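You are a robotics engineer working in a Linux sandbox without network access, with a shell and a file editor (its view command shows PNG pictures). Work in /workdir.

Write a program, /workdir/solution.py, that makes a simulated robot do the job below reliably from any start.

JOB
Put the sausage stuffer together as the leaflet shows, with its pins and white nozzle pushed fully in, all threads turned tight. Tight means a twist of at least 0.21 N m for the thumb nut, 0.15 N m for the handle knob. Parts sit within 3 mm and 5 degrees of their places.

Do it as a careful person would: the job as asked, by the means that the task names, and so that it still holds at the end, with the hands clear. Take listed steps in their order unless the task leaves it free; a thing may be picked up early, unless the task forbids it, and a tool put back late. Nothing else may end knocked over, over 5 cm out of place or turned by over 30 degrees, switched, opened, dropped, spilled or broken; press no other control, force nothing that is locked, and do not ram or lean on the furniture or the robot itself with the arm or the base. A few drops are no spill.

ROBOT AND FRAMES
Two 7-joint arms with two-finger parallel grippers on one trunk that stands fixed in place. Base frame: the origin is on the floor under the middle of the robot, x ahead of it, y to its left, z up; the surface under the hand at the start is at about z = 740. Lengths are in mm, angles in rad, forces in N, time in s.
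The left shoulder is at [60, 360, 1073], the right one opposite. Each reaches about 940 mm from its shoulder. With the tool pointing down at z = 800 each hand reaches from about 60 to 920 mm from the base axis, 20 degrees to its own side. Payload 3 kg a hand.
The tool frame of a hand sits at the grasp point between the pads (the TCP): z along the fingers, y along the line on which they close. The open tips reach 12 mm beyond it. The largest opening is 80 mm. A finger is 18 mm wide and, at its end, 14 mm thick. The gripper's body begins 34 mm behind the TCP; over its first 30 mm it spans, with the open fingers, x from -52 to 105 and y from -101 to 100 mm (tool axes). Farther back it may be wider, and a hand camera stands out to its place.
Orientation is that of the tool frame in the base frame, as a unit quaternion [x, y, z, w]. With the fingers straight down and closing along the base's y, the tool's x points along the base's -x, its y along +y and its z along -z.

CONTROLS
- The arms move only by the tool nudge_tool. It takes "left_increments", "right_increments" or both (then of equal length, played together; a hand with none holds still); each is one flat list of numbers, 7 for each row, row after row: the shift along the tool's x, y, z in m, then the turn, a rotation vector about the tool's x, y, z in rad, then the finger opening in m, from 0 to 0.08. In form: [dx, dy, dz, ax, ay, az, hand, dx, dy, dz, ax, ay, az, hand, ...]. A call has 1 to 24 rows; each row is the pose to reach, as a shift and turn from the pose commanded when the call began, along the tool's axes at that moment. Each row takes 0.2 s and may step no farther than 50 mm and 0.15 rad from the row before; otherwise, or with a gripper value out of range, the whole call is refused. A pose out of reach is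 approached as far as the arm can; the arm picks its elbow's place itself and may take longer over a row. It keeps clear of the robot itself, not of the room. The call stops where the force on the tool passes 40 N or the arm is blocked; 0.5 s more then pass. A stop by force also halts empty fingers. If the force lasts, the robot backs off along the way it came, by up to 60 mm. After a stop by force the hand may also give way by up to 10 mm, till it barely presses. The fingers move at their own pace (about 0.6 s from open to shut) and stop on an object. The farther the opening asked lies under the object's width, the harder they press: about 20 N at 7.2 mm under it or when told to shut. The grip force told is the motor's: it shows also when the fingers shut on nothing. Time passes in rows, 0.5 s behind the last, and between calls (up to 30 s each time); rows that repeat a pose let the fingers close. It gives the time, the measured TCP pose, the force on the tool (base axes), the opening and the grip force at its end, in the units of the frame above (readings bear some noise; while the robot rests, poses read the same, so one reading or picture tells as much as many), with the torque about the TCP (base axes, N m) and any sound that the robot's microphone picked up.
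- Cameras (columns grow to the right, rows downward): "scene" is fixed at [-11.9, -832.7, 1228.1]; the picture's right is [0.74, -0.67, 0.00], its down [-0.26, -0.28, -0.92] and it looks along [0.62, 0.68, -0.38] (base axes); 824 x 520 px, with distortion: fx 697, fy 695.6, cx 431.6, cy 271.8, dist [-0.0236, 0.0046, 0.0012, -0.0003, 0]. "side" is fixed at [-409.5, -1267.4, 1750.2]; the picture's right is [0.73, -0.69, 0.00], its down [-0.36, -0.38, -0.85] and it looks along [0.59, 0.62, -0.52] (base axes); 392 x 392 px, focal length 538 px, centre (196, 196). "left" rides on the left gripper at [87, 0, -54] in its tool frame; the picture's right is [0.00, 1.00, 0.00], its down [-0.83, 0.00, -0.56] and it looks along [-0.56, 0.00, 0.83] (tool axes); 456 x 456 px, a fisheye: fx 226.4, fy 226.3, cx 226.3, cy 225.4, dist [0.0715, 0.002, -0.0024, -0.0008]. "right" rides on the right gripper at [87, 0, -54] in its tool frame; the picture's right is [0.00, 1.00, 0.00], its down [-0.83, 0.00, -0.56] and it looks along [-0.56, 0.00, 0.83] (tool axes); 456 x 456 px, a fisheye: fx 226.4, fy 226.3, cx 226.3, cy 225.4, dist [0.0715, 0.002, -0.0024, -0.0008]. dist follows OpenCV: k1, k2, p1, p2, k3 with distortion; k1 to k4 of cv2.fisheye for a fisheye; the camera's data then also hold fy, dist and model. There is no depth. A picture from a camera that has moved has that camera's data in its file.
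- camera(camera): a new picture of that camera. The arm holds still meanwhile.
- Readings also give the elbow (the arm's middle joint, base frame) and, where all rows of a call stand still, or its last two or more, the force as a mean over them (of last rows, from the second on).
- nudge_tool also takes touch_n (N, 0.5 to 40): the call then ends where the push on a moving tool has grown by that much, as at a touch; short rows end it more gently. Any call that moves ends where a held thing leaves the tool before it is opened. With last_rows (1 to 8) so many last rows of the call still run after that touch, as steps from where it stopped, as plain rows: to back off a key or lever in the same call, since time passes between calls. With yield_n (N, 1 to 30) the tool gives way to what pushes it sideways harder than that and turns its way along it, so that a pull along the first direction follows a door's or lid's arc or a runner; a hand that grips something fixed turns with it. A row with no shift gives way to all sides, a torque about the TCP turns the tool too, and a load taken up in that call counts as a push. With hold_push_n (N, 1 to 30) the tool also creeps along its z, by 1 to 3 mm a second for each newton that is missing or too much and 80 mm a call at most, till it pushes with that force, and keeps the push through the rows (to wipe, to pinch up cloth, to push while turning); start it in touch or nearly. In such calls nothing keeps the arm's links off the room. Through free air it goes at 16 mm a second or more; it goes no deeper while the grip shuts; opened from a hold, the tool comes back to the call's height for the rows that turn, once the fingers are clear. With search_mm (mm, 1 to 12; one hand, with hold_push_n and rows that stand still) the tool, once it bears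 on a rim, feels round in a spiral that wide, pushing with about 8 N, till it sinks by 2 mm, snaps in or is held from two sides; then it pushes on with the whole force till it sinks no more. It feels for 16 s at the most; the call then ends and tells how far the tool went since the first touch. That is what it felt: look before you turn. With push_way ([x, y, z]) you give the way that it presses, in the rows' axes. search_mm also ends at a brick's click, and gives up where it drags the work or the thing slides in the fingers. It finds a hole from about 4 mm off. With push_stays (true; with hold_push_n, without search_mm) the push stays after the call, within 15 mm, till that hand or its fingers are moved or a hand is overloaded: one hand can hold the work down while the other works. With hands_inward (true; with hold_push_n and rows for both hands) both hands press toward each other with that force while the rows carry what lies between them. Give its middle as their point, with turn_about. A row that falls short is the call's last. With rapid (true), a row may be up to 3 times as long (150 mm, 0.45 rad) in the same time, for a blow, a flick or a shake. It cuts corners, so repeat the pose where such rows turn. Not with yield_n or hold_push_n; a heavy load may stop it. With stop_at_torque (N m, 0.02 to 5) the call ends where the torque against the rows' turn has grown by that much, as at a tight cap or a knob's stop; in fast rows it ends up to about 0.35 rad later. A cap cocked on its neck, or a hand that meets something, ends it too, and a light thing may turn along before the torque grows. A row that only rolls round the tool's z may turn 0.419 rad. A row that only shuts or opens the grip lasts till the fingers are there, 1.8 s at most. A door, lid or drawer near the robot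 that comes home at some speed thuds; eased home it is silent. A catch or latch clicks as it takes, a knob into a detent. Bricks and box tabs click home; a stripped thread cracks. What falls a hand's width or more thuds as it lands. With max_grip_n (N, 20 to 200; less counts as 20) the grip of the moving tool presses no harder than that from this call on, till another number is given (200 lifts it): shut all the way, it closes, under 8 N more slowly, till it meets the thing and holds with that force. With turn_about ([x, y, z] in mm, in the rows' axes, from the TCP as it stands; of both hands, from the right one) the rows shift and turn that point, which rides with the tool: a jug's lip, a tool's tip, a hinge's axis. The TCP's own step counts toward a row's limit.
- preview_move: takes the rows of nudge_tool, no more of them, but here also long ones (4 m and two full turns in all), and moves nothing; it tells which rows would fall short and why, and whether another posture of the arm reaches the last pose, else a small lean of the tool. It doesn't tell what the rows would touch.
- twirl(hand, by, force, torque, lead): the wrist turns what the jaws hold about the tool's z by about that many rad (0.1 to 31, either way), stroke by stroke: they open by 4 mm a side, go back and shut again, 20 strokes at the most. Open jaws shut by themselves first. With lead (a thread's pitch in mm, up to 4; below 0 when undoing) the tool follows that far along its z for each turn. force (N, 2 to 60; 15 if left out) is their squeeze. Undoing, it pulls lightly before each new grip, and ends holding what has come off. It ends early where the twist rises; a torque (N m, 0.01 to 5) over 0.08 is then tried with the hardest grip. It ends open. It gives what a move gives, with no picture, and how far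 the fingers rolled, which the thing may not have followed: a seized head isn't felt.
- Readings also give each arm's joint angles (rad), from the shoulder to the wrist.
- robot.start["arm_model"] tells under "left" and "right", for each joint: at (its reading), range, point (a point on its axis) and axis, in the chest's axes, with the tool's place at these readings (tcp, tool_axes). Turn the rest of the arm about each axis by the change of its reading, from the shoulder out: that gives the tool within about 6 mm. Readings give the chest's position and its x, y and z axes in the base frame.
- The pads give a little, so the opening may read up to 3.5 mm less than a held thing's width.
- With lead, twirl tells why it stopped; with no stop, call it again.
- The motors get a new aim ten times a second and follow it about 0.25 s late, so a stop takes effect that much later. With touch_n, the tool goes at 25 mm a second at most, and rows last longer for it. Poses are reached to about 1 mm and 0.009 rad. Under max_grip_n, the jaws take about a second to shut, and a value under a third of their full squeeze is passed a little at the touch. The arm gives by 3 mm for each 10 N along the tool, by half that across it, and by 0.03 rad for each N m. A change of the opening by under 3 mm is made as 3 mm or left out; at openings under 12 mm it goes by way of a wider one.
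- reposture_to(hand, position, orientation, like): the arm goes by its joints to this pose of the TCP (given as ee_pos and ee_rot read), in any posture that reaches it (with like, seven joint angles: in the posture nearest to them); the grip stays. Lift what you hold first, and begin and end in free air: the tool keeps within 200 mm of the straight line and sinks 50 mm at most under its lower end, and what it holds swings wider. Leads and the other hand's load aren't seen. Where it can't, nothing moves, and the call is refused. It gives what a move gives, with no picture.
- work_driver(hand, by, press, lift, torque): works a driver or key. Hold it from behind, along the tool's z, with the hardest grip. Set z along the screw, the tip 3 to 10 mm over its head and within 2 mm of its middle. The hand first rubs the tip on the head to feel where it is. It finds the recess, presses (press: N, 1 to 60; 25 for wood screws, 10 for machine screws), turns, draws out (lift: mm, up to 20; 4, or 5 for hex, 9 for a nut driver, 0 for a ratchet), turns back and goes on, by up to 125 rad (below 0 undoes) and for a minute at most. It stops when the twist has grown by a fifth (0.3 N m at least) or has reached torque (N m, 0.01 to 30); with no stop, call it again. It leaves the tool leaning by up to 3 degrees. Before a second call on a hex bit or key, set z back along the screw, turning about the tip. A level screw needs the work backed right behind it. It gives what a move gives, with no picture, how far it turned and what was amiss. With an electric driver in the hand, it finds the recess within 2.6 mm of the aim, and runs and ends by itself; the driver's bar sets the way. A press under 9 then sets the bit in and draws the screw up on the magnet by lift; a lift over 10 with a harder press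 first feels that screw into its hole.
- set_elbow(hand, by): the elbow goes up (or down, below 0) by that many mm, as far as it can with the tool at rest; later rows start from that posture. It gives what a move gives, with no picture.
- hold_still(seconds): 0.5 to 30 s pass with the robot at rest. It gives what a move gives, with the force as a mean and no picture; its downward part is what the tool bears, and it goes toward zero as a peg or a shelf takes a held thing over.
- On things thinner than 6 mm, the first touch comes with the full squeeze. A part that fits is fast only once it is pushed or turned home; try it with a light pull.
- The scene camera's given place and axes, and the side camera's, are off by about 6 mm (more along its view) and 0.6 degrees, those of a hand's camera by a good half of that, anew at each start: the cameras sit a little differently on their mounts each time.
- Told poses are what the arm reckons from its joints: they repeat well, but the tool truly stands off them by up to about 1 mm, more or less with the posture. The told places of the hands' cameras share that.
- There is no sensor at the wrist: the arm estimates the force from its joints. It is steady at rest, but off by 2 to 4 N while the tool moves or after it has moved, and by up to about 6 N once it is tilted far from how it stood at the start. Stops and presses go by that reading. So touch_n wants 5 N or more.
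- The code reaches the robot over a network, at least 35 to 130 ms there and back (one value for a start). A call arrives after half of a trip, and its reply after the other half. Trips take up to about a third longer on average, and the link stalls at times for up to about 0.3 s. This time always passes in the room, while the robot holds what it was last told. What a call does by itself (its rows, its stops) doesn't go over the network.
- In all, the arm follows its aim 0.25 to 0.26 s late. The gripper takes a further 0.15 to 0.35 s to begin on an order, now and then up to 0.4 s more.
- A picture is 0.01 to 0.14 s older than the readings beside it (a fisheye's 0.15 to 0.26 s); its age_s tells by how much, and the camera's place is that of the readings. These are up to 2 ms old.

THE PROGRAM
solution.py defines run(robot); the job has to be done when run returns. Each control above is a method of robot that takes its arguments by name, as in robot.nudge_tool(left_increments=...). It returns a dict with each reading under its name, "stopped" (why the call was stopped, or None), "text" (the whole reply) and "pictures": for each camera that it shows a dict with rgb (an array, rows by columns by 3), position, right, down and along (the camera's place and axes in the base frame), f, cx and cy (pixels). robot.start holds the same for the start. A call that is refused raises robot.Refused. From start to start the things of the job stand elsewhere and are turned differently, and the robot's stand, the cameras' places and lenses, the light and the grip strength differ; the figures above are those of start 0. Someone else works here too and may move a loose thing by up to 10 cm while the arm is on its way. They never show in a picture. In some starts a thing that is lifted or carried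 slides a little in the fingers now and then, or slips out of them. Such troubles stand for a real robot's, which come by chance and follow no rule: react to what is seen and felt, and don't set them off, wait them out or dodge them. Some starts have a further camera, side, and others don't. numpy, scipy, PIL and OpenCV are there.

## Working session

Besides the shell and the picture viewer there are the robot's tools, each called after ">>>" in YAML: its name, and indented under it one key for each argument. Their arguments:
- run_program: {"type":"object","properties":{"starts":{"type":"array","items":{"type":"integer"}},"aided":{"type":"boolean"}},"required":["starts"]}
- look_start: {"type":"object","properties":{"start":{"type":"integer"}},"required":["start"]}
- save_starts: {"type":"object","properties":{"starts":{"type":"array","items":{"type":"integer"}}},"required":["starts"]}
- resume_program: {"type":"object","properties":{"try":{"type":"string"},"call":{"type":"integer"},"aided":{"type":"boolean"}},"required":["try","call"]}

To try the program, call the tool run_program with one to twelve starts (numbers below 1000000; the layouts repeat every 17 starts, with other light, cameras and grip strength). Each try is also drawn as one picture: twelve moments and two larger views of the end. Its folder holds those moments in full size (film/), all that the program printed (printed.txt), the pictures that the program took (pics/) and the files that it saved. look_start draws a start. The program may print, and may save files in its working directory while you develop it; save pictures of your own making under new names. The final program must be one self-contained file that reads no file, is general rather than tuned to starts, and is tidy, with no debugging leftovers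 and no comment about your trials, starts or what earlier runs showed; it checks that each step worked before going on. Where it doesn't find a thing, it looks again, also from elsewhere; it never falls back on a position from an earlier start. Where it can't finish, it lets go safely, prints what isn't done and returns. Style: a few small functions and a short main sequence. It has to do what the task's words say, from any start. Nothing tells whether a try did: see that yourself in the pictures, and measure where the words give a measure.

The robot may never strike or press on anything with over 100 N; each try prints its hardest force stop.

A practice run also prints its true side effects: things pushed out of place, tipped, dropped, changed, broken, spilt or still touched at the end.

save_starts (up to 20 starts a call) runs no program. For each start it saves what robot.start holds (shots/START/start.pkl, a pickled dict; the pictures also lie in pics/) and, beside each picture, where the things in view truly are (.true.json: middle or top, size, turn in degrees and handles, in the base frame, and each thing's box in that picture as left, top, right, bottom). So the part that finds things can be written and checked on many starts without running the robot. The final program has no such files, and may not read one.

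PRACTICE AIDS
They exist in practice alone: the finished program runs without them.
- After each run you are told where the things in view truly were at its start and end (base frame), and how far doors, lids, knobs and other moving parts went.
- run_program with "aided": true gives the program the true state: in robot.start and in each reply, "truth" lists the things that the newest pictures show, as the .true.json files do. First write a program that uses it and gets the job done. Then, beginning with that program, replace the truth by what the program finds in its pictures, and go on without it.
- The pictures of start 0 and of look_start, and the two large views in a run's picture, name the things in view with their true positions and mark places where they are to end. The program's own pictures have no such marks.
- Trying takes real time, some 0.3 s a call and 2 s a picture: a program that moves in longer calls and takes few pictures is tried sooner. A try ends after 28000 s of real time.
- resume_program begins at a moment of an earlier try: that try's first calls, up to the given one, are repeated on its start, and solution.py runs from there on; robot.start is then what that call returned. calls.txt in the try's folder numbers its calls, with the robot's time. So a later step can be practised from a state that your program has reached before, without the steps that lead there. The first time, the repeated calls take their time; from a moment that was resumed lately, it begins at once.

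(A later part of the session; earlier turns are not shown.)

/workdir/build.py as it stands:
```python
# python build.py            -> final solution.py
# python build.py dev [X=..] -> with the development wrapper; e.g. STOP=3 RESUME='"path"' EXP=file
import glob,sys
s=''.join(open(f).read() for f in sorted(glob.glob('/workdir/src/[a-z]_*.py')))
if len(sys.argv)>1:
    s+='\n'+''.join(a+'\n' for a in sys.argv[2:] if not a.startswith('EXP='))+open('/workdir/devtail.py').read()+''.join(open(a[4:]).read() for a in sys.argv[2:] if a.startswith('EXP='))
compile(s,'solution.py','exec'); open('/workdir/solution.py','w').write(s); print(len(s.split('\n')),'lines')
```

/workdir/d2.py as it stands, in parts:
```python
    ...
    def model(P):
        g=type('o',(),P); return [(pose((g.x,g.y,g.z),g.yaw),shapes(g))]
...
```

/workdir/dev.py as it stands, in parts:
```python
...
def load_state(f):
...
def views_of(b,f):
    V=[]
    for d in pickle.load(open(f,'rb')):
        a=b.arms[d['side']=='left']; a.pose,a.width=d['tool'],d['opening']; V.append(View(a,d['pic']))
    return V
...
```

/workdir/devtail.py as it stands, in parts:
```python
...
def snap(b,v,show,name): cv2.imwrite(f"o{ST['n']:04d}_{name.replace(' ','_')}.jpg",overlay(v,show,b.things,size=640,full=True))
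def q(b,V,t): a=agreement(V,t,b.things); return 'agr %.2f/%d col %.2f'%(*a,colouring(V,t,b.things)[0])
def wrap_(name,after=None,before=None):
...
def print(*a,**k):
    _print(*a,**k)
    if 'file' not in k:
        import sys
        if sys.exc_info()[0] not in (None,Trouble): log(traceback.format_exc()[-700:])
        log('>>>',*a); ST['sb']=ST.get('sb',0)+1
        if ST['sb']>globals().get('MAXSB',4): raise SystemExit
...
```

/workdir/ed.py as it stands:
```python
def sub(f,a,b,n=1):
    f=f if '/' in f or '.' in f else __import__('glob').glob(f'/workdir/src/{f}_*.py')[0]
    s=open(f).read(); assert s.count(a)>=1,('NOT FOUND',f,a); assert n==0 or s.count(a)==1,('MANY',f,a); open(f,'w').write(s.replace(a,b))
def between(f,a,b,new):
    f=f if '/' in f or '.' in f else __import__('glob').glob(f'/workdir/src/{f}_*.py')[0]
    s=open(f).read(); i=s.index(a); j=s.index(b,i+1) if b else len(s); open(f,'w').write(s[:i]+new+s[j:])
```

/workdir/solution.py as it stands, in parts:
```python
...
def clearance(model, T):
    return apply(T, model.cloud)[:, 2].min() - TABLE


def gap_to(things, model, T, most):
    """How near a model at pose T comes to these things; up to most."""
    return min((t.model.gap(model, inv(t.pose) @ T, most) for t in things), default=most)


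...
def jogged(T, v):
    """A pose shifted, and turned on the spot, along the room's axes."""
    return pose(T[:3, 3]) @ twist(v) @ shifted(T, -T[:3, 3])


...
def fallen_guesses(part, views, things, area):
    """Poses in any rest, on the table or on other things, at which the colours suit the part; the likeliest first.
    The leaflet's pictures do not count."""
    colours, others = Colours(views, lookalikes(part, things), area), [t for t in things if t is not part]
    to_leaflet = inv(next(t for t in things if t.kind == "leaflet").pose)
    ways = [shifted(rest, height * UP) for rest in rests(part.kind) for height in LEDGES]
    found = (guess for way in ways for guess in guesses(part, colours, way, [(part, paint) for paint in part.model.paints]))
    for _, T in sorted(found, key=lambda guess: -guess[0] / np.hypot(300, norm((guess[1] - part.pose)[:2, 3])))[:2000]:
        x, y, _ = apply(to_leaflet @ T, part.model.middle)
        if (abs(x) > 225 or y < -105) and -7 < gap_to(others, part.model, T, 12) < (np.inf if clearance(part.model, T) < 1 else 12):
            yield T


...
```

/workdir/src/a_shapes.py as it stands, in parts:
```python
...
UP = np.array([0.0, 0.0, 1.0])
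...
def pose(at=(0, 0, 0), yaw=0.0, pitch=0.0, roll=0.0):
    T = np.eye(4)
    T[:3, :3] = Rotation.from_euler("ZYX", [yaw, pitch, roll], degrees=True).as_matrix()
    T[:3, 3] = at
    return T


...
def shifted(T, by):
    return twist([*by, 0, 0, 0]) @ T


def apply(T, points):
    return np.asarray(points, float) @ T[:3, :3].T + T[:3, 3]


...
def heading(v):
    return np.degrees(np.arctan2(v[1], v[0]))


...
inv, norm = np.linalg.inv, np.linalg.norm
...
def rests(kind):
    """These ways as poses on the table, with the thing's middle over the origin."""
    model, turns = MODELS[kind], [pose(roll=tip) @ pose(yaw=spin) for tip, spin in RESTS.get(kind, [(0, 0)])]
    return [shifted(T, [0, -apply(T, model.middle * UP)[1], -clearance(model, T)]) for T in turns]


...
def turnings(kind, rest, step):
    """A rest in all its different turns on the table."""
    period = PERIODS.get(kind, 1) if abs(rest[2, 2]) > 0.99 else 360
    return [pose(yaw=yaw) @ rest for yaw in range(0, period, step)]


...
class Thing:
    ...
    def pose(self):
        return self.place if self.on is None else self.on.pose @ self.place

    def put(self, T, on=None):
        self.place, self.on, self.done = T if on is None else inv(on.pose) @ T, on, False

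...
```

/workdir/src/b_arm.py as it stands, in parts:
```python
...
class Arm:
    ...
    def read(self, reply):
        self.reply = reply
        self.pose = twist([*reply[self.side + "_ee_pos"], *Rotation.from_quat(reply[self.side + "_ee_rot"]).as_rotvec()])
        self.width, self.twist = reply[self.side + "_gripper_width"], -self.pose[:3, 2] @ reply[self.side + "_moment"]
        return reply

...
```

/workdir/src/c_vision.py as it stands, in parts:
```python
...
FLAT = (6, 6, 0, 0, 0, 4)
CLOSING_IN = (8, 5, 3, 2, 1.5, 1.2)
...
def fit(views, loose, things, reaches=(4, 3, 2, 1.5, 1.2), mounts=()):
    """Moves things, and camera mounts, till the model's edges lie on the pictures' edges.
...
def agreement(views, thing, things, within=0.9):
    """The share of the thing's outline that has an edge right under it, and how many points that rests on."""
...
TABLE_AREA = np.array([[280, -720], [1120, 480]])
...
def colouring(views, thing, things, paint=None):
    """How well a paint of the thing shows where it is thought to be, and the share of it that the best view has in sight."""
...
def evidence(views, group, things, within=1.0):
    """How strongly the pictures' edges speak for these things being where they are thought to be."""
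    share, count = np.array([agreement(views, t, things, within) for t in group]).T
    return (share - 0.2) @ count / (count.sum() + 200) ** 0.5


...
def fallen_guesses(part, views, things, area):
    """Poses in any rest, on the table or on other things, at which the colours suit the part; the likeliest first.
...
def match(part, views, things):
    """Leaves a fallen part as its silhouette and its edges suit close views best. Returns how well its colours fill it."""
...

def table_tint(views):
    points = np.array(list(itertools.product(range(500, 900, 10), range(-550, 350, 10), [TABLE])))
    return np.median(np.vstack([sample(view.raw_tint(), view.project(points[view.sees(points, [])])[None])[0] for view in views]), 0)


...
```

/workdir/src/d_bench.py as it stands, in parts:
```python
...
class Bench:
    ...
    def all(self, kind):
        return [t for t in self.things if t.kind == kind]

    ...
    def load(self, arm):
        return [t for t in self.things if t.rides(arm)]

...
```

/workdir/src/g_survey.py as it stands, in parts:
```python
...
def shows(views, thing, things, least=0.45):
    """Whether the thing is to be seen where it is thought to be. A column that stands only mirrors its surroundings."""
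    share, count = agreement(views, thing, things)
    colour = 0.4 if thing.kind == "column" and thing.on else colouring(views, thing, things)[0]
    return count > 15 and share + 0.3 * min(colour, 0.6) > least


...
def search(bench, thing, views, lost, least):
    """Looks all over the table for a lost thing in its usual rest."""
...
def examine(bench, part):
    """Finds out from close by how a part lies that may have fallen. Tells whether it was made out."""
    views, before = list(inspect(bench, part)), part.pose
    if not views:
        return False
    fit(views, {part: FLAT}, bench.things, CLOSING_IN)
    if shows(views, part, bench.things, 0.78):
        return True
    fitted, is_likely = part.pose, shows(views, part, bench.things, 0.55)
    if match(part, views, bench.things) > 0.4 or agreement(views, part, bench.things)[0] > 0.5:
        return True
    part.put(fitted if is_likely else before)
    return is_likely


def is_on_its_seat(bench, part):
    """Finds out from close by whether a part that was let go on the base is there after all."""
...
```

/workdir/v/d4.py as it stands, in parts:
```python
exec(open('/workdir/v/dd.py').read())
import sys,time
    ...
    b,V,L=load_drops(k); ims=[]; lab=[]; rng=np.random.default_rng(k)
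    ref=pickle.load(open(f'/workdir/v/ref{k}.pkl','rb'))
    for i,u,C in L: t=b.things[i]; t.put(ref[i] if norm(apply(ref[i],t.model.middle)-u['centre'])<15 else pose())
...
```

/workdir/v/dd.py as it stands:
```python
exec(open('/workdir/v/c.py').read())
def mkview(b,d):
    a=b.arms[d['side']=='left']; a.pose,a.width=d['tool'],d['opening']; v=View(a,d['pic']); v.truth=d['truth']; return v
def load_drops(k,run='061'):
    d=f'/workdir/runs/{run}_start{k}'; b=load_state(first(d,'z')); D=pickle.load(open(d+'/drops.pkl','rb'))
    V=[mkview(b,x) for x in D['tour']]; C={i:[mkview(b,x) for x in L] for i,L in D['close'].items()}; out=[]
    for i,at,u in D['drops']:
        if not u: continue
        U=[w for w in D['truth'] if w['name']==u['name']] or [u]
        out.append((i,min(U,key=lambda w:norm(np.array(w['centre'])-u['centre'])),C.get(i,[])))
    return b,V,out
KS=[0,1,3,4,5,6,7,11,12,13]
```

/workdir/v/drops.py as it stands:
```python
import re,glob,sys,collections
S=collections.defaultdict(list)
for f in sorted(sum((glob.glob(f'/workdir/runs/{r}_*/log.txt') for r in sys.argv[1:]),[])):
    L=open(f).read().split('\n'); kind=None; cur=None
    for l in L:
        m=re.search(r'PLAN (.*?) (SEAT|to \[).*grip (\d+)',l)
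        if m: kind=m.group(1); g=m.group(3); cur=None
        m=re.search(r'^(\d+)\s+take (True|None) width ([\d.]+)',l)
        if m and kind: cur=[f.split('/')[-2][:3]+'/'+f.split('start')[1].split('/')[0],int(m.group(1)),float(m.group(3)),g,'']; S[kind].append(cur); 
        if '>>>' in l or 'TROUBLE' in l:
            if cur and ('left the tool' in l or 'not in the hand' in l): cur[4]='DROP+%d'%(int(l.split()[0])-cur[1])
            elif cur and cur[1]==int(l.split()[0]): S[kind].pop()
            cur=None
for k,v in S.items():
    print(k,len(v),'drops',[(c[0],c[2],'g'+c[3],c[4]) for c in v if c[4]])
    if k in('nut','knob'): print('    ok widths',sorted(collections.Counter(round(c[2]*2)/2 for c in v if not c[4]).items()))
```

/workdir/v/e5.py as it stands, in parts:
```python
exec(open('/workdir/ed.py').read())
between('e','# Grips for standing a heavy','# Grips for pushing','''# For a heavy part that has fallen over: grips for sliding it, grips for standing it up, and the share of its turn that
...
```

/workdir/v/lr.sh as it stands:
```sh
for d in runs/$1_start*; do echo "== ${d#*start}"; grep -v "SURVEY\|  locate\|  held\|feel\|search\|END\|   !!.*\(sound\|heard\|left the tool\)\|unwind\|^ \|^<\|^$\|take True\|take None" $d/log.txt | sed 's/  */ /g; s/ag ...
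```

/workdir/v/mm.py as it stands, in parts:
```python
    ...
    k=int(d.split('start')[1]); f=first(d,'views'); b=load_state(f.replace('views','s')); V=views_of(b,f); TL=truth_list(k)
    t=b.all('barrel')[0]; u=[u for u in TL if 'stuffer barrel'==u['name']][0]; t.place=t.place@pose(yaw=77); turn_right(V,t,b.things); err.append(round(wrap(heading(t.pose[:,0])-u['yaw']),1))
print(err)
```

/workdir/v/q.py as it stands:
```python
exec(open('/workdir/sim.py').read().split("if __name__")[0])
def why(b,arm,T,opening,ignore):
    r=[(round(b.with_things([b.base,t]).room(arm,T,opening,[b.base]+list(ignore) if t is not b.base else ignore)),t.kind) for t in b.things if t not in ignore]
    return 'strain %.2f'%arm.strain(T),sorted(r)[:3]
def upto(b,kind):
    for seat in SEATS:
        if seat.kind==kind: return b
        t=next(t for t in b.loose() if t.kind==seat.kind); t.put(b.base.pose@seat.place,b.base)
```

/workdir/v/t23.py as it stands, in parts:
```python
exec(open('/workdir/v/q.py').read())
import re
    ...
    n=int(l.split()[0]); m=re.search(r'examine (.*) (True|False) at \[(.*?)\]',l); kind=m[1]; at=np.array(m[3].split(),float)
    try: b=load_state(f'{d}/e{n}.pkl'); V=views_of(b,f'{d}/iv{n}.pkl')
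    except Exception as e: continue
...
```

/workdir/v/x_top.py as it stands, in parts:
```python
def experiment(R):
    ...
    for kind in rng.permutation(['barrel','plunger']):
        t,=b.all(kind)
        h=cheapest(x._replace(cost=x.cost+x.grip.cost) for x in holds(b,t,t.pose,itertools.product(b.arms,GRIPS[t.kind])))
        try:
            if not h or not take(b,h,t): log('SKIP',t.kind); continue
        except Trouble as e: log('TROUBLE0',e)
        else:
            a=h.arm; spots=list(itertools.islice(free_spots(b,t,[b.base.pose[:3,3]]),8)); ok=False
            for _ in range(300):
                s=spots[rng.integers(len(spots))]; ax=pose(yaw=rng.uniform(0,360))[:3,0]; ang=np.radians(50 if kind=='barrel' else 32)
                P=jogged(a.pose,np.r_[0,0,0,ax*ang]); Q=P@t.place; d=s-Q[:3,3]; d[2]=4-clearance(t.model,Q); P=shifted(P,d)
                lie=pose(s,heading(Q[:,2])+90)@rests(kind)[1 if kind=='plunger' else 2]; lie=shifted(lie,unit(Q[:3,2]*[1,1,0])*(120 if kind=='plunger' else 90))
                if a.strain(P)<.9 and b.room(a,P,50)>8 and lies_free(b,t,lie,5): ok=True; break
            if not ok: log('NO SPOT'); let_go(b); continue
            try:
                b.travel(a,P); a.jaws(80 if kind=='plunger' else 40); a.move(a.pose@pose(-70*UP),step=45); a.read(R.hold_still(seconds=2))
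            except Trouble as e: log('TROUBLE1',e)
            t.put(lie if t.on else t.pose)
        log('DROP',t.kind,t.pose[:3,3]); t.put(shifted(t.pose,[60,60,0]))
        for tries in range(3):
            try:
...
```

```bash
cd /workdir; for s in 0 1 3 4 7 12; do echo "== $s"; grep -v "locate\|feel\|SURVEY\|take True\|search" runs/068_start$s/log.txt | sed 's/  */ /g' | cut -c1-150; done
```

```text
== 0
41 DROP barrel [ 709.3 -448.6 783.2]
44 unwind right
45 unwind right
72 unwind left
83 examine barrel False at [ 696.9 -360.2 777.4] tip 90 fill 0.15 agr 0.30/1050 col 0.15 true-est [-6.0 -3.0 -0.0] yaw -134.0 tilt 90
93 examine barrel True at [ 895.0 -301.6 797.5] tip 0 fill 0.79 agr 0.27/688 col 0.06 true-est [-204.0 -61.0 -20.0] yaw -134.0 tilt 90
93 RECOVERED barrel up 1.00 true-est [-204.0 -61.0 -20.0] yaw -134.0 tilt 90
108 DROP plunger [ 725.6 -487.1 781.8]
109 !! nudge_tool right hand out of reach, approached as far as the arm can: row 2 (row 2: the arm is stretched; short by 18.0 mm and 0.0 rad) | right
146 examine barrel True at [ 938.0 -315.6 797.5] tip 180 fill 0.58 agr 0.22/166 col 0.16 true-est [-247.0 -47.0 -20.0] yaw -134.0 tilt 90
157 examine plunger True at [ 722.9 -477.9 849.5] tip 0 agr 0.67/1009 col 0.62 true-est [0.0 1.0 0.0] yaw -176.0 tilt 0
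157 RECOVERED plunger up 1.00 true-est [0.0 1.0 0.0] yaw -176.0 tilt 0
160 END t 367/401 cpu 116 mem 325
== 1
41 DROP plunger [ 514.6 -611.7 781.8]
78 examine plunger True at [ 538.0 -586.0 849.5] tip 0 fill 0.61 agr 0.54/941 col 0.68 true-est [1.0 2.0 0.0] yaw -89.0 tilt 0
78 RECOVERED plunger up 1.00 true-est [1.0 2.0 0.0] yaw -89.0 tilt 0
92 DROP barrel [ 764.1 -467.5 783.2]
95 unwind right
122 unwind left
132 examine barrel True at [ 911.5 -245.5 777.0] tip 90 fill 0.66 agr 0.32/439 col 0.09 true-est [-160.0 -164.0 -0.0] yaw -170.0 tilt 90
143 examine plunger True at [ 537.6 -582.8 849.5] tip 0 fill 0.60 agr 0.35/939 col 0.72 true-est [ 1.0 -1.0 0.0] yaw -89.0 tilt 0
143 TROUBLE no move
145 unwind right
146 unwind right
182 examine barrel True at [ 918.2 -254.9 797.5] tip 0 fill 0.76 agr 0.25/640 col 0.04 true-est [-167.0 -154.0 -20.0] yaw -170.0 tilt 90
193 examine plunger True at [ 538.2 -585.8 849.5] tip 0 fill 0.62 agr 0.55/941 col 0.71 true-est [1.0 2.0 0.0] yaw -89.0 tilt 0
193 RECOVERED barrel up 1.00 true-est [-167.0 -154.0 -20.0] yaw -170.0 tilt 90
195 unwind right
196 END t 444/489 cpu 138 mem 323
== 3
41 DROP plunger [ 634.8 -537.0 781.8]
78 examine plunger True at [ 615.3 -533.2 849.5] tip 0 fill 0.51 agr 0.56/940 col 0.66 true-est [2.0 1.0 0.0] yaw -107.0 tilt 0
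78 RECOVERED plunger up 1.00 true-est [2.0 1.0 0.0] yaw -107.0 tilt 0
92 DROP barrel [ 790.3 -567.5 783.2]
121 unwind left
132 examine barrel False at [ 770.9 -506.5 797.5] tip 180 fill 0.10 agr 0.22/779 col 0.09 true-est [ 7.0 -0.0 -20.0] yaw -165.0 tilt 90
142 examine barrel True at [ 915.6 -229.1 797.5] tip 0 fill 0.78 agr 0.28/535 col 0.06 true-est [-138.0 -278.0 -20.0] yaw -165.0 tilt 90
152 examine plunger True at [ 615.1 -533.7 849.5] tip 0 fill 0.55 agr 0.50/941 col 0.67 true-est [2.0 2.0 0.0] yaw -107.0 tilt 0
152 RECOVERED barrel up 1.00 true-est [-138.0 -278.0 -20.0] yaw -165.0 tilt 90
155 unwind right
156 END t 332/371 cpu 92 mem 326
== 4
41 DROP plunger [ 488.3 -529.0 781.8]
69 unwind left
80 examine plunger True at [ 492.2 -507.9 849.5] tip 0 agr 0.64/941 col 0.75 true-est [-0.0 -0.0 0.0] yaw -71.0 tilt 0
80 RECOVERED plunger up 1.00 true-est [-0.0 -0.0 0.0] yaw -71.0 tilt 0
82 unwind right
97 DROP barrel [ 605.6 -267.5 783.2]
100 unwind right
137 examine barrel True at [ 736.4 -213.0 801.6] tip 147 fill 0.54 agr 0.24/739 col 0.12 true-est [-26.0 17.0 -25.0] yaw 168.0 tilt 90
148 examine plunger True at [ 492.2 -508.1 849.5] tip 0 agr 0.64/940 col 0.74 true-est [-0.0 0.0 0.0] yaw -71.0 tilt 0
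148 RECOVERED barrel up -0.84 true-est [-26.0 17.0 -25.0] yaw 168.0 tilt 90
151 unwind right
152 END t 304/337 cpu 69 mem 327
== 7
41 DROP plunger [ 684.5 -609.0 781.8]
79 examine plunger True at [ 668.2 -615.4 849.5] tip 0 fill 0.32 agr 0.55/1011 col 0.64 true-est [ 2.0 -2.0 0.0] yaw 81.0 tilt 0
79 RECOVERED plunger up 1.00 true-est [ 2.0 -2.0 0.0] yaw 81.0 tilt 0
95 DROP barrel [ 783.4 -395.5 783.2]
123 unwind left
135 examine barrel False at [ 682.3 -355.8 777.0] tip 90 fill 0.01 agr 0.30/1106 col 0.12 true-est [ 4.0 -1.0 -0.0] yaw -151.0 tilt 90
146 examine barrel True at [ 993.0 -216.6 797.5] tip 0 fill 0.70 agr 0.34/281 col 0.05 true-est [-307.0 -140.0 -20.0] yaw -151.0 tilt 90
157 examine plunger True at [ 670.6 -616.9 849.5] tip 0 fill 0.33 agr 0.53/1013 col 0.65 true-est [-1.0 -0.0 0.0] yaw 81.0 tilt 0
157 RECOVERED barrel up 1.00 true-est [-307.0 -140.0 -20.0] yaw -151.0 tilt 90
160 END t 352/391 cpu 96 mem 322
== 12
41 DROP plunger [ 544.0 -586.3 781.8]
78 examine plunger True at [ 529.3 -585.7 849.5] tip 0 agr 0.60/941 col 0.74 true-est [-2.0 1.0 0.0] yaw -2.0 tilt 0
78 RECOVERED plunger up 1.00 true-est [-2.0 1.0 0.0] yaw -2.0 tilt 0
92 DROP barrel [ 708.7 -573.7 783.2]
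95 unwind right
122 unwind left
133 examine barrel True at [ 696.0 -470.9 777.4] tip 90 fill 0.24 agr 0.58/1125 col 0.17 true-est [ 0.0 -0.0 -0.0] yaw -142.0 tilt 90
143 examine plunger True at [ 528.9 -585.9 849.5] tip 0 fill 0.54 agr 0.61/938 col 0.74 true-est [-2.0 1.0 0.0] yaw -2.0 tilt 0
143 PLAN haul barrel right from [ 721.0 -524.0] hd 128 to [ 647.0 -430.0] up 1.0 tilts [50, 40] cost 0
145 unwind right
194 examine plunger True at [ 529.2 -585.5 849.5] tip 0 agr 0.64/938 col 0.74 true-est [-2.0 1.0 0.0] yaw -2.0 tilt 0
196 unwind right
207 examine barrel True at [ 670.3 -723.5 797.5] tip 180 fill 0.42 agr 0.26/182 col 0.01 true-est [-41.0 219.0 -0.0] yaw 156.0 tilt 0
207 RECOVERED barrel up -1.00 true-est [-41.0 219.0 -0.0] yaw 156.0 tilt 0
210 END t 433/449 cpu 106 mem 323
```

```bash
cd /workdir && grep -h "DROP \(barrel\|plunger\)" runs/06[01]_*/log.txt | sed 's/  */ /g' | cut -d' ' -f3- | sort | cut -c1-130; python v/drops.py 2>/dev/null | tail -12; grep -n "search\|feel\|!!\|locate" runs/068_start12/log.txt | tail -12 | sed 's/  */ /g' | cut -c1-170
```

```text
barrel from 108 at [ 681.0 -128.0] ('-> [ 8.0 -8.0] z [ 10.0 149.0] tilt 12', 'base gap 55 holder gap 176')
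barrel from 108 at [699.0 -79.0] ('-> [-24.0 29.0] z [-14.0 156.0] tilt 64', 'base gap 34 holder gap 176')
barrel from 108 at [731.0 -89.0] ('-> [-98.0 -10.0] z [-38.0 125.0] tilt 102', 'base gap 44 holder gap 249')
barrel from 148 at [ 682.0 -127.0] ('-> [ 35.0 -35.0] z [ 16.0 156.0] tilt 18', 'base gap 59 holder gap 204')
barrel from 169 at [ 725.0 -278.0] ('-> [131.0 46.0] z [-26.0 100.0] tilt 90', 'base gap 199 holder gap 429')
barrel from 250 at [ 759.0 -224.0] ('-> [-83.0 -17.0] z [-29.0 118.0] tilt 80', 'base gap 47 holder gap 353')
barrel from 58 at [ 638.0 -307.0] ('-> [-15.0 -51.0] z [ 0.0 115.0] tilt 0', 'base gap 168 holder gap 502')
barrel from 58 at [ 726.0 -226.0] ('-> [ 16.0 -22.0] z [ 0.0 115.0] tilt 0', 'base gap 160 holder gap 448')
barrel from 66 at [ 719.0 -190.0] ('-> [ -9.0 -37.0] z [ 0.0 115.0] tilt 0', 'base gap 137 holder gap 426')
barrel from 69 at [ 568.0 -176.0] ('-> [ 0.0 -19.0] z [ 0.0 115.0] tilt 0', 'base gap 115 holder gap 355')
barrel from 90 at [ 572.0 -223.0] ('-> [ 97.0 -59.0] z [-26.0 100.0] tilt 90', 'base gap 210 holder gap 426')
barrel from 92 at [ 750.0 -283.0] ('-> [ 1.0 -38.0] z [ 0.0 115.0] tilt 0', 'base gap 171 holder gap 497')
barrel from 94 at [ 639.0 -301.0] ('-> [124.0 63.0] z [-35.0 118.0] tilt 98', 'base gap 59 holder gap 261')
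barrel from 95 at [ 688.0 -283.0] ('-> [-91.0 21.0] z [-21.0 120.0] tilt 90', 'base gap 35 holder gap 339')
plunger from 110 at [ 612.0 -479.0] ('-> [2.0 1.0] z [ 0.0 220.0] tilt 0', 'base gap 229 holder gap 548')
plunger from 129 at [ 508.0 -428.0] ('-> [-2.0 4.0] z [ 0.0 220.0] tilt 0', 'base gap 274 holder gap 583')
plunger from 132 at [ 634.0 -465.0] ('-> [ 12.0 -24.0] z [ 0.0 220.0] tilt 0', 'base gap 398 holder gap 692')
plunger from 149 at [ 644.0 -372.0] ('-> [125.0 83.0] z [-6.0 94.0] tilt 87', 'base gap 200 holder gap 489')
plunger from 152 at [ 743.0 -425.0] ('-> [ 6.0 -26.0] z [ 0.0 220.0] tilt 0', 'base gap 210 holder gap 490')
plunger from 156 at [ 625.0 -150.0] ('-> [-128.0 -212.0] z [-51.0 96.0] tilt 100', 'base gap 241 holder gap 562')
plunger from 164 at [ 632.0 -129.0] ('-> [ -60.0 -205.0] z [-45.0 90.0] tilt 100', 'base gap 177 holder gap 515')
plunger from 179 at [ 683.0 -129.0] ('-> [-84.0 -39.0] z [ 0.0 220.0] tilt 0', 'base gap 103 holder gap 319')
plunger from 185 at [ 743.0 -182.0] ('-> [ 1.0 -48.0] z [ 0.0 220.0] tilt 0', 'base gap 83 holder gap 390')
plunger from 188 at [573.0 -99.0] ('-> [ 9.0 -28.0] z [ 0.0 220.0] tilt 0', 'base gap 103 holder gap 296')
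plunger from 202 at [736.0 -77.0] ('-> [104.0 -73.0] z [-49.0 111.0] tilt 104', 'base gap 15 holder gap 278')
plunger from 203 at [ 676.0 -139.0] ('-> [-1.0 -1.0] z [ 13.0 247.0] tilt 9', 'base gap 103 holder gap 206')
plunger from 203 at [ 705.0 -157.0] ('-> [-93.0 98.0] z [-45.0 107.0] tilt 104', 'base gap 21 holder gap 61')
plunger from 208 at [563.0 -59.0] ('-> [ 143.0 -166.0] z [-45.0 90.0] tilt 100', 'base gap 158 holder gap 369')
plunger from 69 at [ 792.0 -336.0] ('-> [ 7.0 -39.0] z [ 0.0 220.0] tilt 0', 'base gap 203 holder gap 503')
plunger from 93 at [ 640.0 -348.0] ('-> [ 3.0 -35.0] z [ 0.0 220.0] tilt 0', 'base gap 117 holder gap 441')
plunger from 99 at [ 578.0 -442.0] ('-> [ -8.0 -36.0] z [ 0.0 220.0] tilt 0', 'base gap 223 holder gap 519')
2:30 locate plunger [-0.5 -0.1 0.0 0.0] agr 0.74/313 col 0.80 true-est [1.0 2.0 0.0] yaw -30.0 tilt 0
3:33 locate plunger [ 0.2 0.1 0.0 -0.0] agr 0.71/384 col 0.79 true-est [1.0 2.0 0.0] yaw -30.0 tilt 0
4:35 feel left -0.4 free F [ 0.5 -0.6 1.2]
7:68 search plunger True [ 527.0 -586.1 740.0] up 1.00 agr 0.84/591 col 0.72 true-est [-0.0 1.0 0.0] yaw -2.0 tilt 0
11:81 locate barrel [-0.8 -2.0 0.0 -0.7] agr 0.56/337 col 0.66 true-est [-2.0 2.0 -0.0] yaw 109.0 tilt 0
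12:84 locate barrel [0.4 0.1 0.0 0.8] agr 0.61/520 col 0.53 true-est [-2.0 1.0 -0.0] yaw 109.0 tilt 0
13:86 feel left 0.0 free F [-1.1 1.9 0.3]
17:121 search barrel False [ 770.4 -510.2 783.2] up 0.00 agr 0.29/992 col 0.07 true-est [-28.0 3.0 -0.0] yaw -142.0 tilt 90
24:150 locate barrel [-0.4 -0.8 -1.8 -0.0] agr 0.62/275 col 0.09 true-est [-2.0 1.0 -0.0] yaw -142.0 tilt 90
25:153 locate barrel [0.1 0.2 0.3 0.0] agr 0.71/588 col 0.23 true-est [-1.0 1.0 -0.0] yaw -142.0 tilt 90
26:155 feel left -0.6 free F [1.1 0.4 0.8]
```

```bash
cd /workdir && tail -12 runs/068_start12/log.txt | sed 's/  */ /g' | cut -c1-200; ls runs/068_start12 | tr '\n' ' '; sed -n 155,166p runs/068_start12/calls.txt | cut -c1-200
```

```text
143 SURVEY done t 268/304 [ 0.2 -3.0 -2.1 -0.2 0.0 -0.1] [-2.4 1.9 7.8 -0.5 0.4 0.0]
143 PLAN haul barrel right from [ 721.0 -524.0] hd 128 to [ 647.0 -430.0] up 1.0 tilts [50, 40] cost 0
145 unwind right
150 locate barrel [-0.4 -0.8 -1.8 -0.0] agr 0.62/275 col 0.09 true-est [-2.0 1.0 -0.0] yaw -142.0 tilt 90
153 locate barrel [0.1 0.2 0.3 0.0] agr 0.71/588 col 0.23 true-est [-1.0 1.0 -0.0] yaw -142.0 tilt 90
155 feel left -0.6 free F [1.1 0.4 0.8]
194 examine plunger True at [ 529.2 -585.5 849.5] tip 0 agr 0.64/938 col 0.74 true-est [-2.0 1.0 0.0] yaw -2.0 tilt 0
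196 unwind right
207 examine barrel True at [ 670.3 -723.5 797.5] tip 180 fill 0.42 agr 0.26/182 col 0.01 true-est [-41.0 219.0 -0.0] yaw 156.0 tilt 0
207 SURVEY done t 396/433 [ 0.3 -2.7 -2.1 -0.2 0.0 -0.1] [-2.3 1.8 8.1 -0.5 0.4 0.0]
207 RECOVERED barrel up -1.00 true-est [-41.0 219.0 -0.0] yaw 156.0 tilt 0
210 END t 433/449 cpu 106 mem 323
calls.txt e133.pkl e143.pkl e194.pkl e207.pkl e78.pkl film film.png iv133.pkl iv143.pkl iv194.pkl iv207.pkl iv78.pkl l150.pkl l153.pkl l30.pkl l33.pkl l81.pkl l84.pkl log.txt o0030_locplunger.jpg o0033_locplunger.jpg o0081_locbarrel.jpg o0084_locbarrel.jpg o0150_locbarrel.jpg o0153_locbarrel.jpg p143.pkl pics printed.txt s143.pkl s207.pkl s26.pkl s78.pkl solution.py views143.pkl views207.pkl views26.pkl views78.pkl 155 301.9 s nudge_tool
156 303.5 s nudge_tool
157 307.9 s nudge_tool
158 310.3 s nudge_tool
159 311.3 s nudge_tool
160 315.7 s nudge_tool
161 316.9 s hold_still
162 317.0 s camera
163 319.2 s nudge_tool
164 320.4 s hold_still
165 320.5 s camera
166 322.6 s nudge_tool
```

View /workdir/runs/068_start12/film.png

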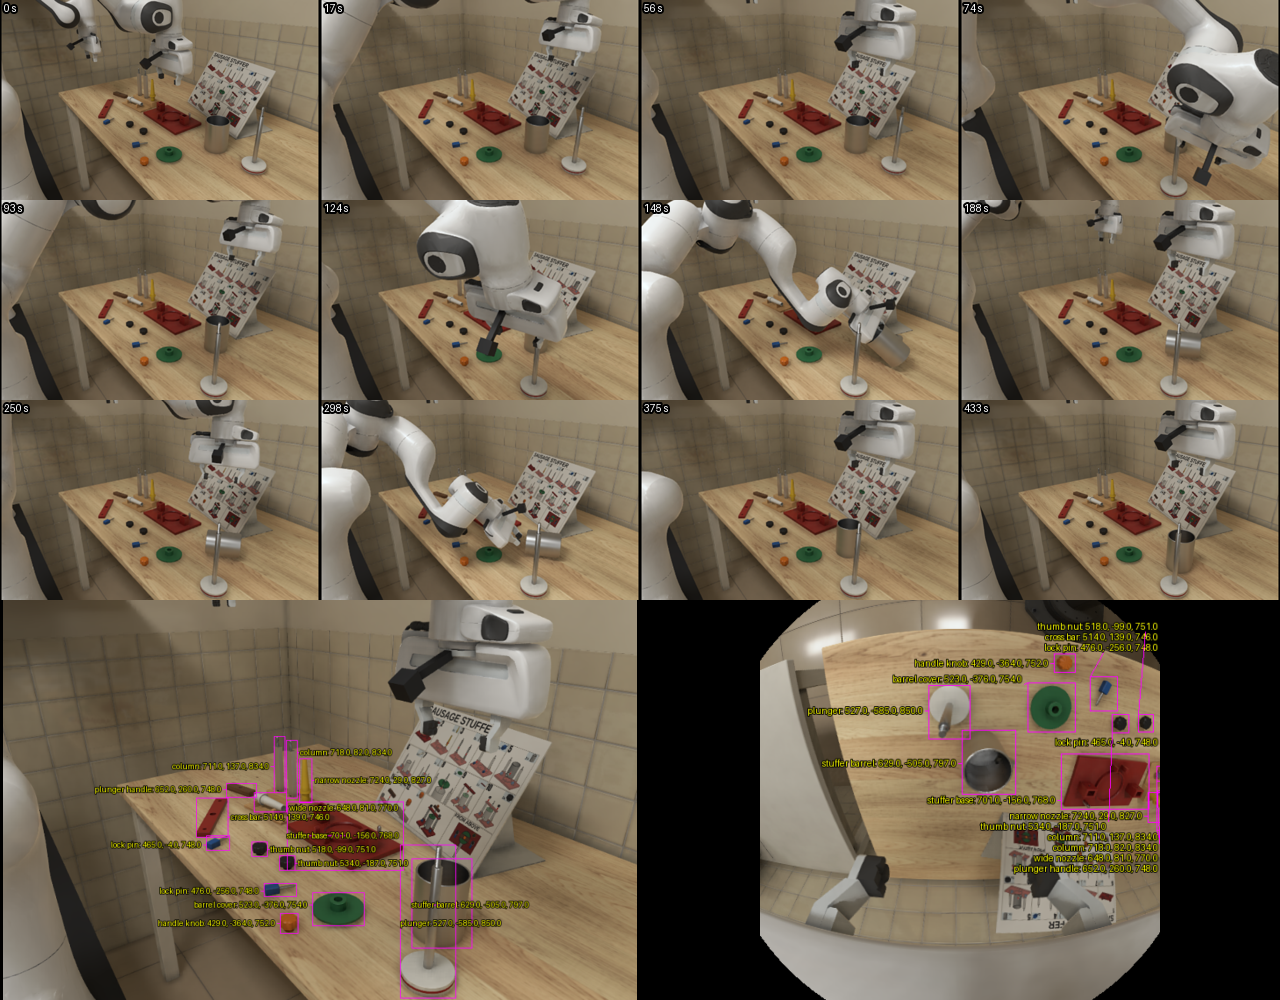

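```bash
cd /workdir && export OMP_NUM_THREADS=1 && grep -h "examine.*fill" runs/06[3578]*/log.txt | python -c "
import sys,re,collections,numpy as np
R=collections.defaultdict(list)
for l in sys.stdin:
    m=re.search(r'examine (.*) (True|False).*fill (\S+) agr (\S+)/(\d+) col (\S+) true-est \[(.*?)\]',l)
    if m and float(m[3])>.4: R[m[1],np.linalg.norm(np.array(m[7].split(),float))<10].append((float(m[4]),float(m[6]),int(m[5])))
for k,v in sorted(R.items()): print(k,len(v),'min',np.min(v,0),'max',np.max(v,0))
"; cat > v/t26.py <<'EOF'
exec(open('/workdir/v/q.py').read())
def trace(part,views,things):
    middle=apply(part.pose,part.model.middle)*[1,1,0]
    def rated(T,reaches):
        part.put(T); fit(views,{part:FLAT},things,reaches)
        return evidence(views,[part],things,reaches[-1]/2),part.pose
    found=[rated(shifted(T,middle),(30,22,15,10)) for rest in rests(part.kind)[1:] for T in turnings(part.kind,rest,20)[:1 if abs(rest[2,2])>.9 else 99]]
    found.sort(key=lambda p:-p[0])
    part.put(max((rated(T,CLOSING_IN) for _,T in found[:8]),key=lambda p:p[0])[1])
rng=np.random.default_rng(int(sys.argv[1]))
for s,n in ((0,83),(3,132),(4,137),(7,135),(12,133)):
    d=f'/workdir/runs/068_start{s}'; b=load_state(f'{d}/e{n}.pkl'); V=views_of(b,f'{d}/iv{n}.pkl'); TR=pickle.load(open(f'{d}/iv{n}.pkl','rb'))[0]['truth']
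    t,=b.all('barrel'); u=[u for u in TR if u['name']=='stuffer barrel'][0]; P=t.pose
    for k in range(2):
        t.put(shifted(P,np.r_[rng.normal(0,12,2),0])); e0=u['centre']-apply(t.pose,t.model.middle); t0=time.time(); trace(t,V,b.things)
        print(s,len(V),e0.round(),'->',(u['centre']-apply(t.pose,t.model.middle)).round(),'tip %.0f hd %.0f'%(np.degrees(np.arccos(t.pose[2,2])),heading(t.pose[:,2])),u['yaw'],'agr %.2f'%agreement(V,t,b.things)[0],'%.0fs'%(time.time()-t0),flush=True)
EOF
python build.py >/dev/null; (python v/t26.py 0 > /tmp/a0.txt 2>&1 & python v/t26.py 1 > /tmp/a1.txt 2>&1; wait); sort -n /tmp/a0.txt /tmp/a1.txt
```

```text
('barrel', np.False_) 8 min [2.20e-01 1.00e-02 1.66e+02] max [3.40e-01 1.60e-01 7.39e+02]
('cover', np.True_) 6 min [3.800e-01 6.200e-01 1.056e+03] max [5.400e-01 8.400e-01 1.263e+03]
('handle', np.True_) 1 min [6.10e-01 4.80e-01 5.58e+02] max [6.10e-01 4.80e-01 5.58e+02]
('knob', np.False_) 4 min [0. 0. 0.] max [3.90e-01 1.70e-01 2.69e+02]
('knob', np.True_) 5 min [  0.39   0.63 221.  ] max [  0.59   0.86 399.  ]
('nut', np.False_) 1 min [2.40e-01 4.20e-01 3.94e+02] max [2.40e-01 4.20e-01 3.94e+02]
('nut', np.True_) 40 min [3.00e-01 1.90e-01 2.93e+02] max [  0.49   0.64 486.  ]
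('pin', np.False_) 15 min [ 0.12  0.   85.  ] max [2.40e-01 0.00e+00 5.04e+02]
('pin', np.True_) 18 min [3.10e-01 3.90e-01 3.74e+02] max [  0.58   0.65 556.  ]
('plunger', np.True_) 6 min [3.50e-01 6.60e-01 9.38e+02] max [6.10e-01 7.40e-01 9.41e+02]
0 3 [-10.  13.  -0.] -> [ 0.  1. -0.] tip 90 hd 136 -134.0 agr 0.48 5s
0 3 [-10. -13.  -0.] -> [ 0.  1. -0.] tip 90 hd 136 -134.0 agr 0.48 5s
0 3 [-14.  -4.  -0.] -> [ 0.  1. -0.] tip 90 hd 136 -134.0 agr 0.48 5s
0 3 [-7. -1. -0.] -> [ 0.  1. -0.] tip 90 hd 136 -134.0 agr 0.48 5s
3 3 [ -4.  -6. -20.] -> [ 0. -0. -0.] tip 90 hd 105 -165.0 agr 0.48 4s
3 3 [ -8. -12. -20.] -> [ 0. -0. -0.] tip 90 hd 105 -165.0 agr 0.48 4s
3 3 [ 14.  -5. -20.] -> [ 0. -0. -0.] tip 90 hd 105 -165.0 agr 0.48 4s
3 3 [ 14.  -7. -20.] -> [ 0. -0. -0.] tip 90 hd 105 -165.0 agr 0.48 4s
4 3 [-18.  32. -25.] -> [-1.  3. -0.] tip 90 hd 167 168.0 agr 0.28 4s
4 3 [-19.  16. -25.] -> [ 0.  0. -0.] tip 90 hd 78 168.0 agr 0.60 5s
4 3 [-27.  10. -25.] -> [-0.  1. -0.] tip 90 hd -102 168.0 agr 0.51 4s
4 3 [-31.  13. -25.] -> [-27. -13.  -0.] tip 90 hd 123 168.0 agr 0.22 4s
7 3 [ 9. -8. -0.] -> [-22. -12.  -0.] tip 90 hd 119 -151.0 agr 0.52 5s
7 3 [13.  1. -0.] -> [-22. -12.  -0.] tip 90 hd 119 -151.0 agr 0.52 5s
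7 3 [19.  8. -0.] -> [ 9. -1. -0.] tip 90 hd -69 -151.0 agr 0.33 5s
7 3 [32.  1. -0.] -> [ 33. -12.  -0.] tip 90 hd -122 -151.0 agr 0.32 5s
12 3 [ -5. -13.  -0.] -> [21. 16. -0.] tip 90 hd 128 -142.0 agr 0.57 5s
12 3 [ 7.  4. -0.] -> [21. 16. -0.] tip 90 hd 128 -142.0 agr 0.57 5s
12 3 [ 9.  3. -0.] -> [21. 16. -0.] tip 90 hd 128 -142.0 agr 0.56 5s
12 3 [-0.  3. -0.] -> [21. 16. -0.] tip 90 hd 128 -142.0 agr 0.56 5s
```

```bash
cd /workdir && export OMP_NUM_THREADS=1 && cat > /tmp/e4.py <<'EOF'
exec(open('/workdir/ed.py').read())
sub('c','''def table_tint(views):''','''def trace(part, views, things):
    """Leaves a part that mirrors its surroundings as it is, or in the rest near there that suits the edges best."""
    def rated(T, reaches):
        part.put(T)
        fit(views, {part: FLAT}, things, reaches)
        return evidence(views, [part], things, reaches[-1] / 2), part.pose

    best = rated(part.pose, CLOSING_IN)
    for _ in range(3):
        spot = pose(apply(best[1], part.model.middle * UP) * [1, 1, 0], heading(best[1][:, 2]) + 90)
        rough = [rated(spot @ T, (30, 22, 15, 10)) for rest in rests(part.kind) for T in turnings(part.kind, rest, 20)]
        fine = [rated(T, CLOSING_IN) for _, T in sorted(rough, key=lambda pair: -pair[0])[:10]]
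        best = max([best, *fine], key=lambda pair: pair[0])
    part.put(best[1])


def table_tint(views):''')
between('g','''    fitted, is_likely = part.pose''','''    part.put(fitted if''','''    fitted, is_likely = part.pose, shows(views, part, bench.things, 0.55)
    is_filled = match(part, views, bench.things) > 0.4 and colouring(views, part, bench.things)[0] > 0.17
    if part.kind == "barrel":
        trace(part, views, bench.things)
    share, count = agreement(views, part, bench.things)
    if count > 100 and share > (0.42 if part.kind == "barrel" else 0.25 if is_filled else 0.5):
        return True
''')
EOF
python /tmp/e4.py; python build.py; cat > v/t26.py <<'EOF'
exec(open('/workdir/v/dd.py').read())
rng=np.random.default_rng(int(sys.argv[1])); J=[]
def one(name,b,V,t,u):
    e0=u['centre']-apply(t.pose,t.model.middle); t0=time.time(); match(t,V,b.things); a=agreement(V,t,b.things)[0]; trace(t,V,b.things)
    print(name,len(V),'tilt',u['tilt'],e0.round(),'->',(u['centre']-apply(t.pose,t.model.middle)).round(),'tip %.0f hd %.0f'%(np.degrees(np.arccos(t.pose[2,2])),heading(t.pose[:,2])),u['yaw'],'agr %.2f %.2f'%(a,agreement(V,t,b.things)[0]),'%.0fs'%(time.time()-t0),flush=True)
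if sys.argv[1]=='0':
  for s,n in ((0,83),(3,132),(4,137),(7,135),(12,133),(0,93),(1,132),(3,142)):
    d=f'/workdir/runs/068_start{s}'; b=load_state(f'{d}/e{n}.pkl'); V=views_of(b,f'{d}/iv{n}.pkl'); TR=pickle.load(open(f'{d}/iv{n}.pkl','rb'))[0]['truth']
    t,=b.all('barrel'); u=[u for u in TR if u['name']=='stuffer barrel'][0]
    t.put(shifted(t.pose,np.r_[rng.normal(0,12,2),0])); one(s,b,V,t,u)
else:
  for k in KS:
    b,V,L=load_drops(k); ref=pickle.load(open(f'/workdir/v/ref{k}.pkl','rb'))
    for i,u,C in L: t=b.things[i]; t.put(ref[i] if norm(apply(ref[i],t.model.middle)-u['centre'])<15 else pose())
    for i,u,C in L:
        t=b.things[i]
        if C and t.kind=='barrel': t.put(pose(u['centre']-t.model.middle+rng.normal(0,6,3))); one(k,b,C,t,u)
EOF
(python v/t26.py 0 > /tmp/a0.txt 2>&1 & python v/t26.py 1 > /tmp/a1.txt 2>&1; wait); cat /tmp/a0.txt /tmp/a1.txt
```

```text
1988 lines
0 3 tilt 90 [-7. -1. -0.] -> [ 0.  1. -0.] tip 90 hd 136 -134.0 agr 0.48 0.48 54s
3 3 tilt 90 [ -1.  -2. -20.] -> [ 0. -0. -0.] tip 90 hd 105 -165.0 agr 0.48 0.48 29s
4 3 tilt 90 [-20.  13. -25.] -> [ 0.  0. -0.] tip 90 hd 78 168.0 agr 0.20 0.60 46s
7 3 tilt 90 [-12. -13.  -0.] -> [-22. -12.  -0.] tip 90 hd 119 -151.0 agr 0.47 0.52 35s
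12 3 tilt 90 [ 8. 15. -0.] -> [21. 16. -0.] tip 90 hd 128 -142.0 agr 0.42 0.57 36s
0 3 tilt 90 [-197.  -62.  -20.] -> [-231.  -60.   -0.] tip 90 hd -15 -134.0 agr 0.30 0.41 38s
1 3 tilt 90 [-133. -161.   -0.] -> [-166. -159.   -0.] tip 90 hd -6 -170.0 agr 0.24 0.41 31s
3 3 tilt 90 [-123. -269.  -20.] -> [-118. -281.   -0.] tip 90 hd 180 -165.0 agr 0.28 0.39 40s
0 3 tilt 98 [-2. -5. -2.] -> [ 15. -22.   5.] tip 90 hd 42 145.0 agr 0.31 0.35 54s
1 3 tilt 12 [ 8. -5. -3.] -> [-193.   66.   42.] tip 90 hd 175 155.0 agr 0.26 0.39 47s
3 3 tilt 0 [ 3. -3. -2.] -> [26. 13. -0.] tip 0 hd 0 122.0 agr 0.41 0.38 40s
4 3 tilt 90 [-2. -0. -3.] -> [ 1. -0. -0.] tip 90 hd -18 72.0 agr 0.61 0.61 47s
5 3 tilt 90 [4. 1. 3.] -> [-38.   0.  -0.] tip 90 hd 2 92.0 agr 0.20 0.32 54s
6 3 tilt 80 [-4. -0.  2.] -> [-7.  4.  8.] tip 90 hd -23 -96.0 agr 0.27 0.35 61s
7 3 tilt 102 [ 5.  2. -0.] -> [ 4.  0. -4.] tip 99 hd 160 -123.0 agr 0.29 0.39 54s
13 3 tilt 90 [ 2. -8. -6.] -> [ 0.  0. -0.] tip 92 hd 122 -147.0 agr 0.54 0.54 45s
```

```bash
cd /workdir && export OMP_NUM_THREADS=1 && cat > v/t27.py <<'EOF'
exec(open('/workdir/v/q.py').read())
for s,n in ((0,93),(1,143),(3,152),(4,148),(7,157),(12,143)):
    d=f'/workdir/runs/068_start{s}'; b=load_state(f'{d}/s{n}.pkl'); V=views_of(b,f'{d}/views{n}.pkl'); t,=b.all('barrel'); L=inv(b.all('leaflet')[0].pose)
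    u=[u for u in b.truth if u['name']=='stuffer barrel'][-1]; t.put(pose(np.add(u['centre'],[60,60,0]))); G=[]
    for g in fallen_guesses(t,V,b.things,np.maximum(TABLE_AREA,[b.edge-25,-np.inf])):
        if all(norm((g-o)[:2,3])>50+t.model.radius for o in G): G.append(g)
        if len(G)>3: break
    print(s,[(round(norm((apply(g,t.model.middle)-u['centre'])[:2])),(apply(L@g,t.model.middle)).round().astype(int).tolist(),round(g[2,2])) for g in G],flush=True)
EOF
python v/t27.py
```

```text
0 [(7, [285, -206, 37], 0), (218, [226, -2, 37], 0), (277, [230, 60, 213], 0)]
1 [(198, [230, 2, 37], 0), (12, [354, -166, 57], -1), (364, [225, 188, 58], -1)]
3 [(7, [459, -156, 58], -1), (269, [234, -2, 37], 0), (260, [271, 30, 213], 0), (403, [648, -505, 58], 1)]
4 [(7, [87, -139, 57], -1), (199, [231, 2, 53], 0), (415, [313, -494, 57], 1), (370, [102, -512, 89], 1)]
7 [(4, [286, -348, 37], 0), (407, [574, -633, 58], -1), (352, [228, 3, 58], 1), (285, [383, -613, 58], -1)]
12 [(5, [252, -186, 37], 0), (222, [240, 32, 37], 0), (153, [341, -317, 234], -1)]
```

```bash
cd /workdir && export OMP_NUM_THREADS=1 && python - <<'EOF'
exec(open('/workdir/ed.py').read())
sub('c','''        if (abs(x) > 225 or y < -105) and -7 < gap_to(others, part.model, T, 12) < (np.inf if clearance(part.model, T) < 1 else 12):
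''','''        is_borne = -7 < gap_to(others, part.model, T, 12) < (np.inf if clearance(part.model, T) < 1 else 12)
        if is_borne and (abs(x) > 215 + part.model.radius or y < -105):
''')
sub('g','(0.42 if part.kind == "barrel"','(0.43 if part.kind == "barrel"')
sub('v/x_top.py',"50 if kind=='barrel' else 32","50 if kind=='barrel' else 72")
sub('v/x_top.py',"P=jogged(a.pose,np.r_[0,0,0,ax*ang]); Q=P@t.place;","P=jogged(a.pose,np.r_[0,0,0,ax*ang]); Q=P@t.place\n                if kind=='plunger' and abs(P[2,1])>.25: continue\n               ")
sub('v/x_top.py',"range(300)","range(1500)")
EOF
python build.py dev EXP=v/x_top.py MAXT=2400 MAXCALLS=700; sed -n 12,18p v/x_top.py; python -c "import ast;ast.parse(open('solution.py').read())"
```

```text
2157 lines
            a=h.arm; spots=list(itertools.islice(free_spots(b,t,[b.base.pose[:3,3]]),8)); ok=False
            for _ in range(1500):
                s=spots[rng.integers(len(spots))]; ax=pose(yaw=rng.uniform(0,360))[:3,0]; ang=np.radians(50 if kind=='barrel' else 72)
                P=jogged(a.pose,np.r_[0,0,0,ax*ang]); Q=P@t.place
                if kind=='plunger' and abs(P[2,1])>.25: continue
                d=s-Q[:3,3]; d[2]=4-clearance(t.model,Q); P=shifted(P,d)
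                lie=pose(s,heading(Q[:,2])+90)@rests(kind)[1 if kind=='plunger' else 2]; lie=shifted(lie,unit(Q[:3,2]*[1,1,0])*(120 if kind=='plunger' else 90))
```

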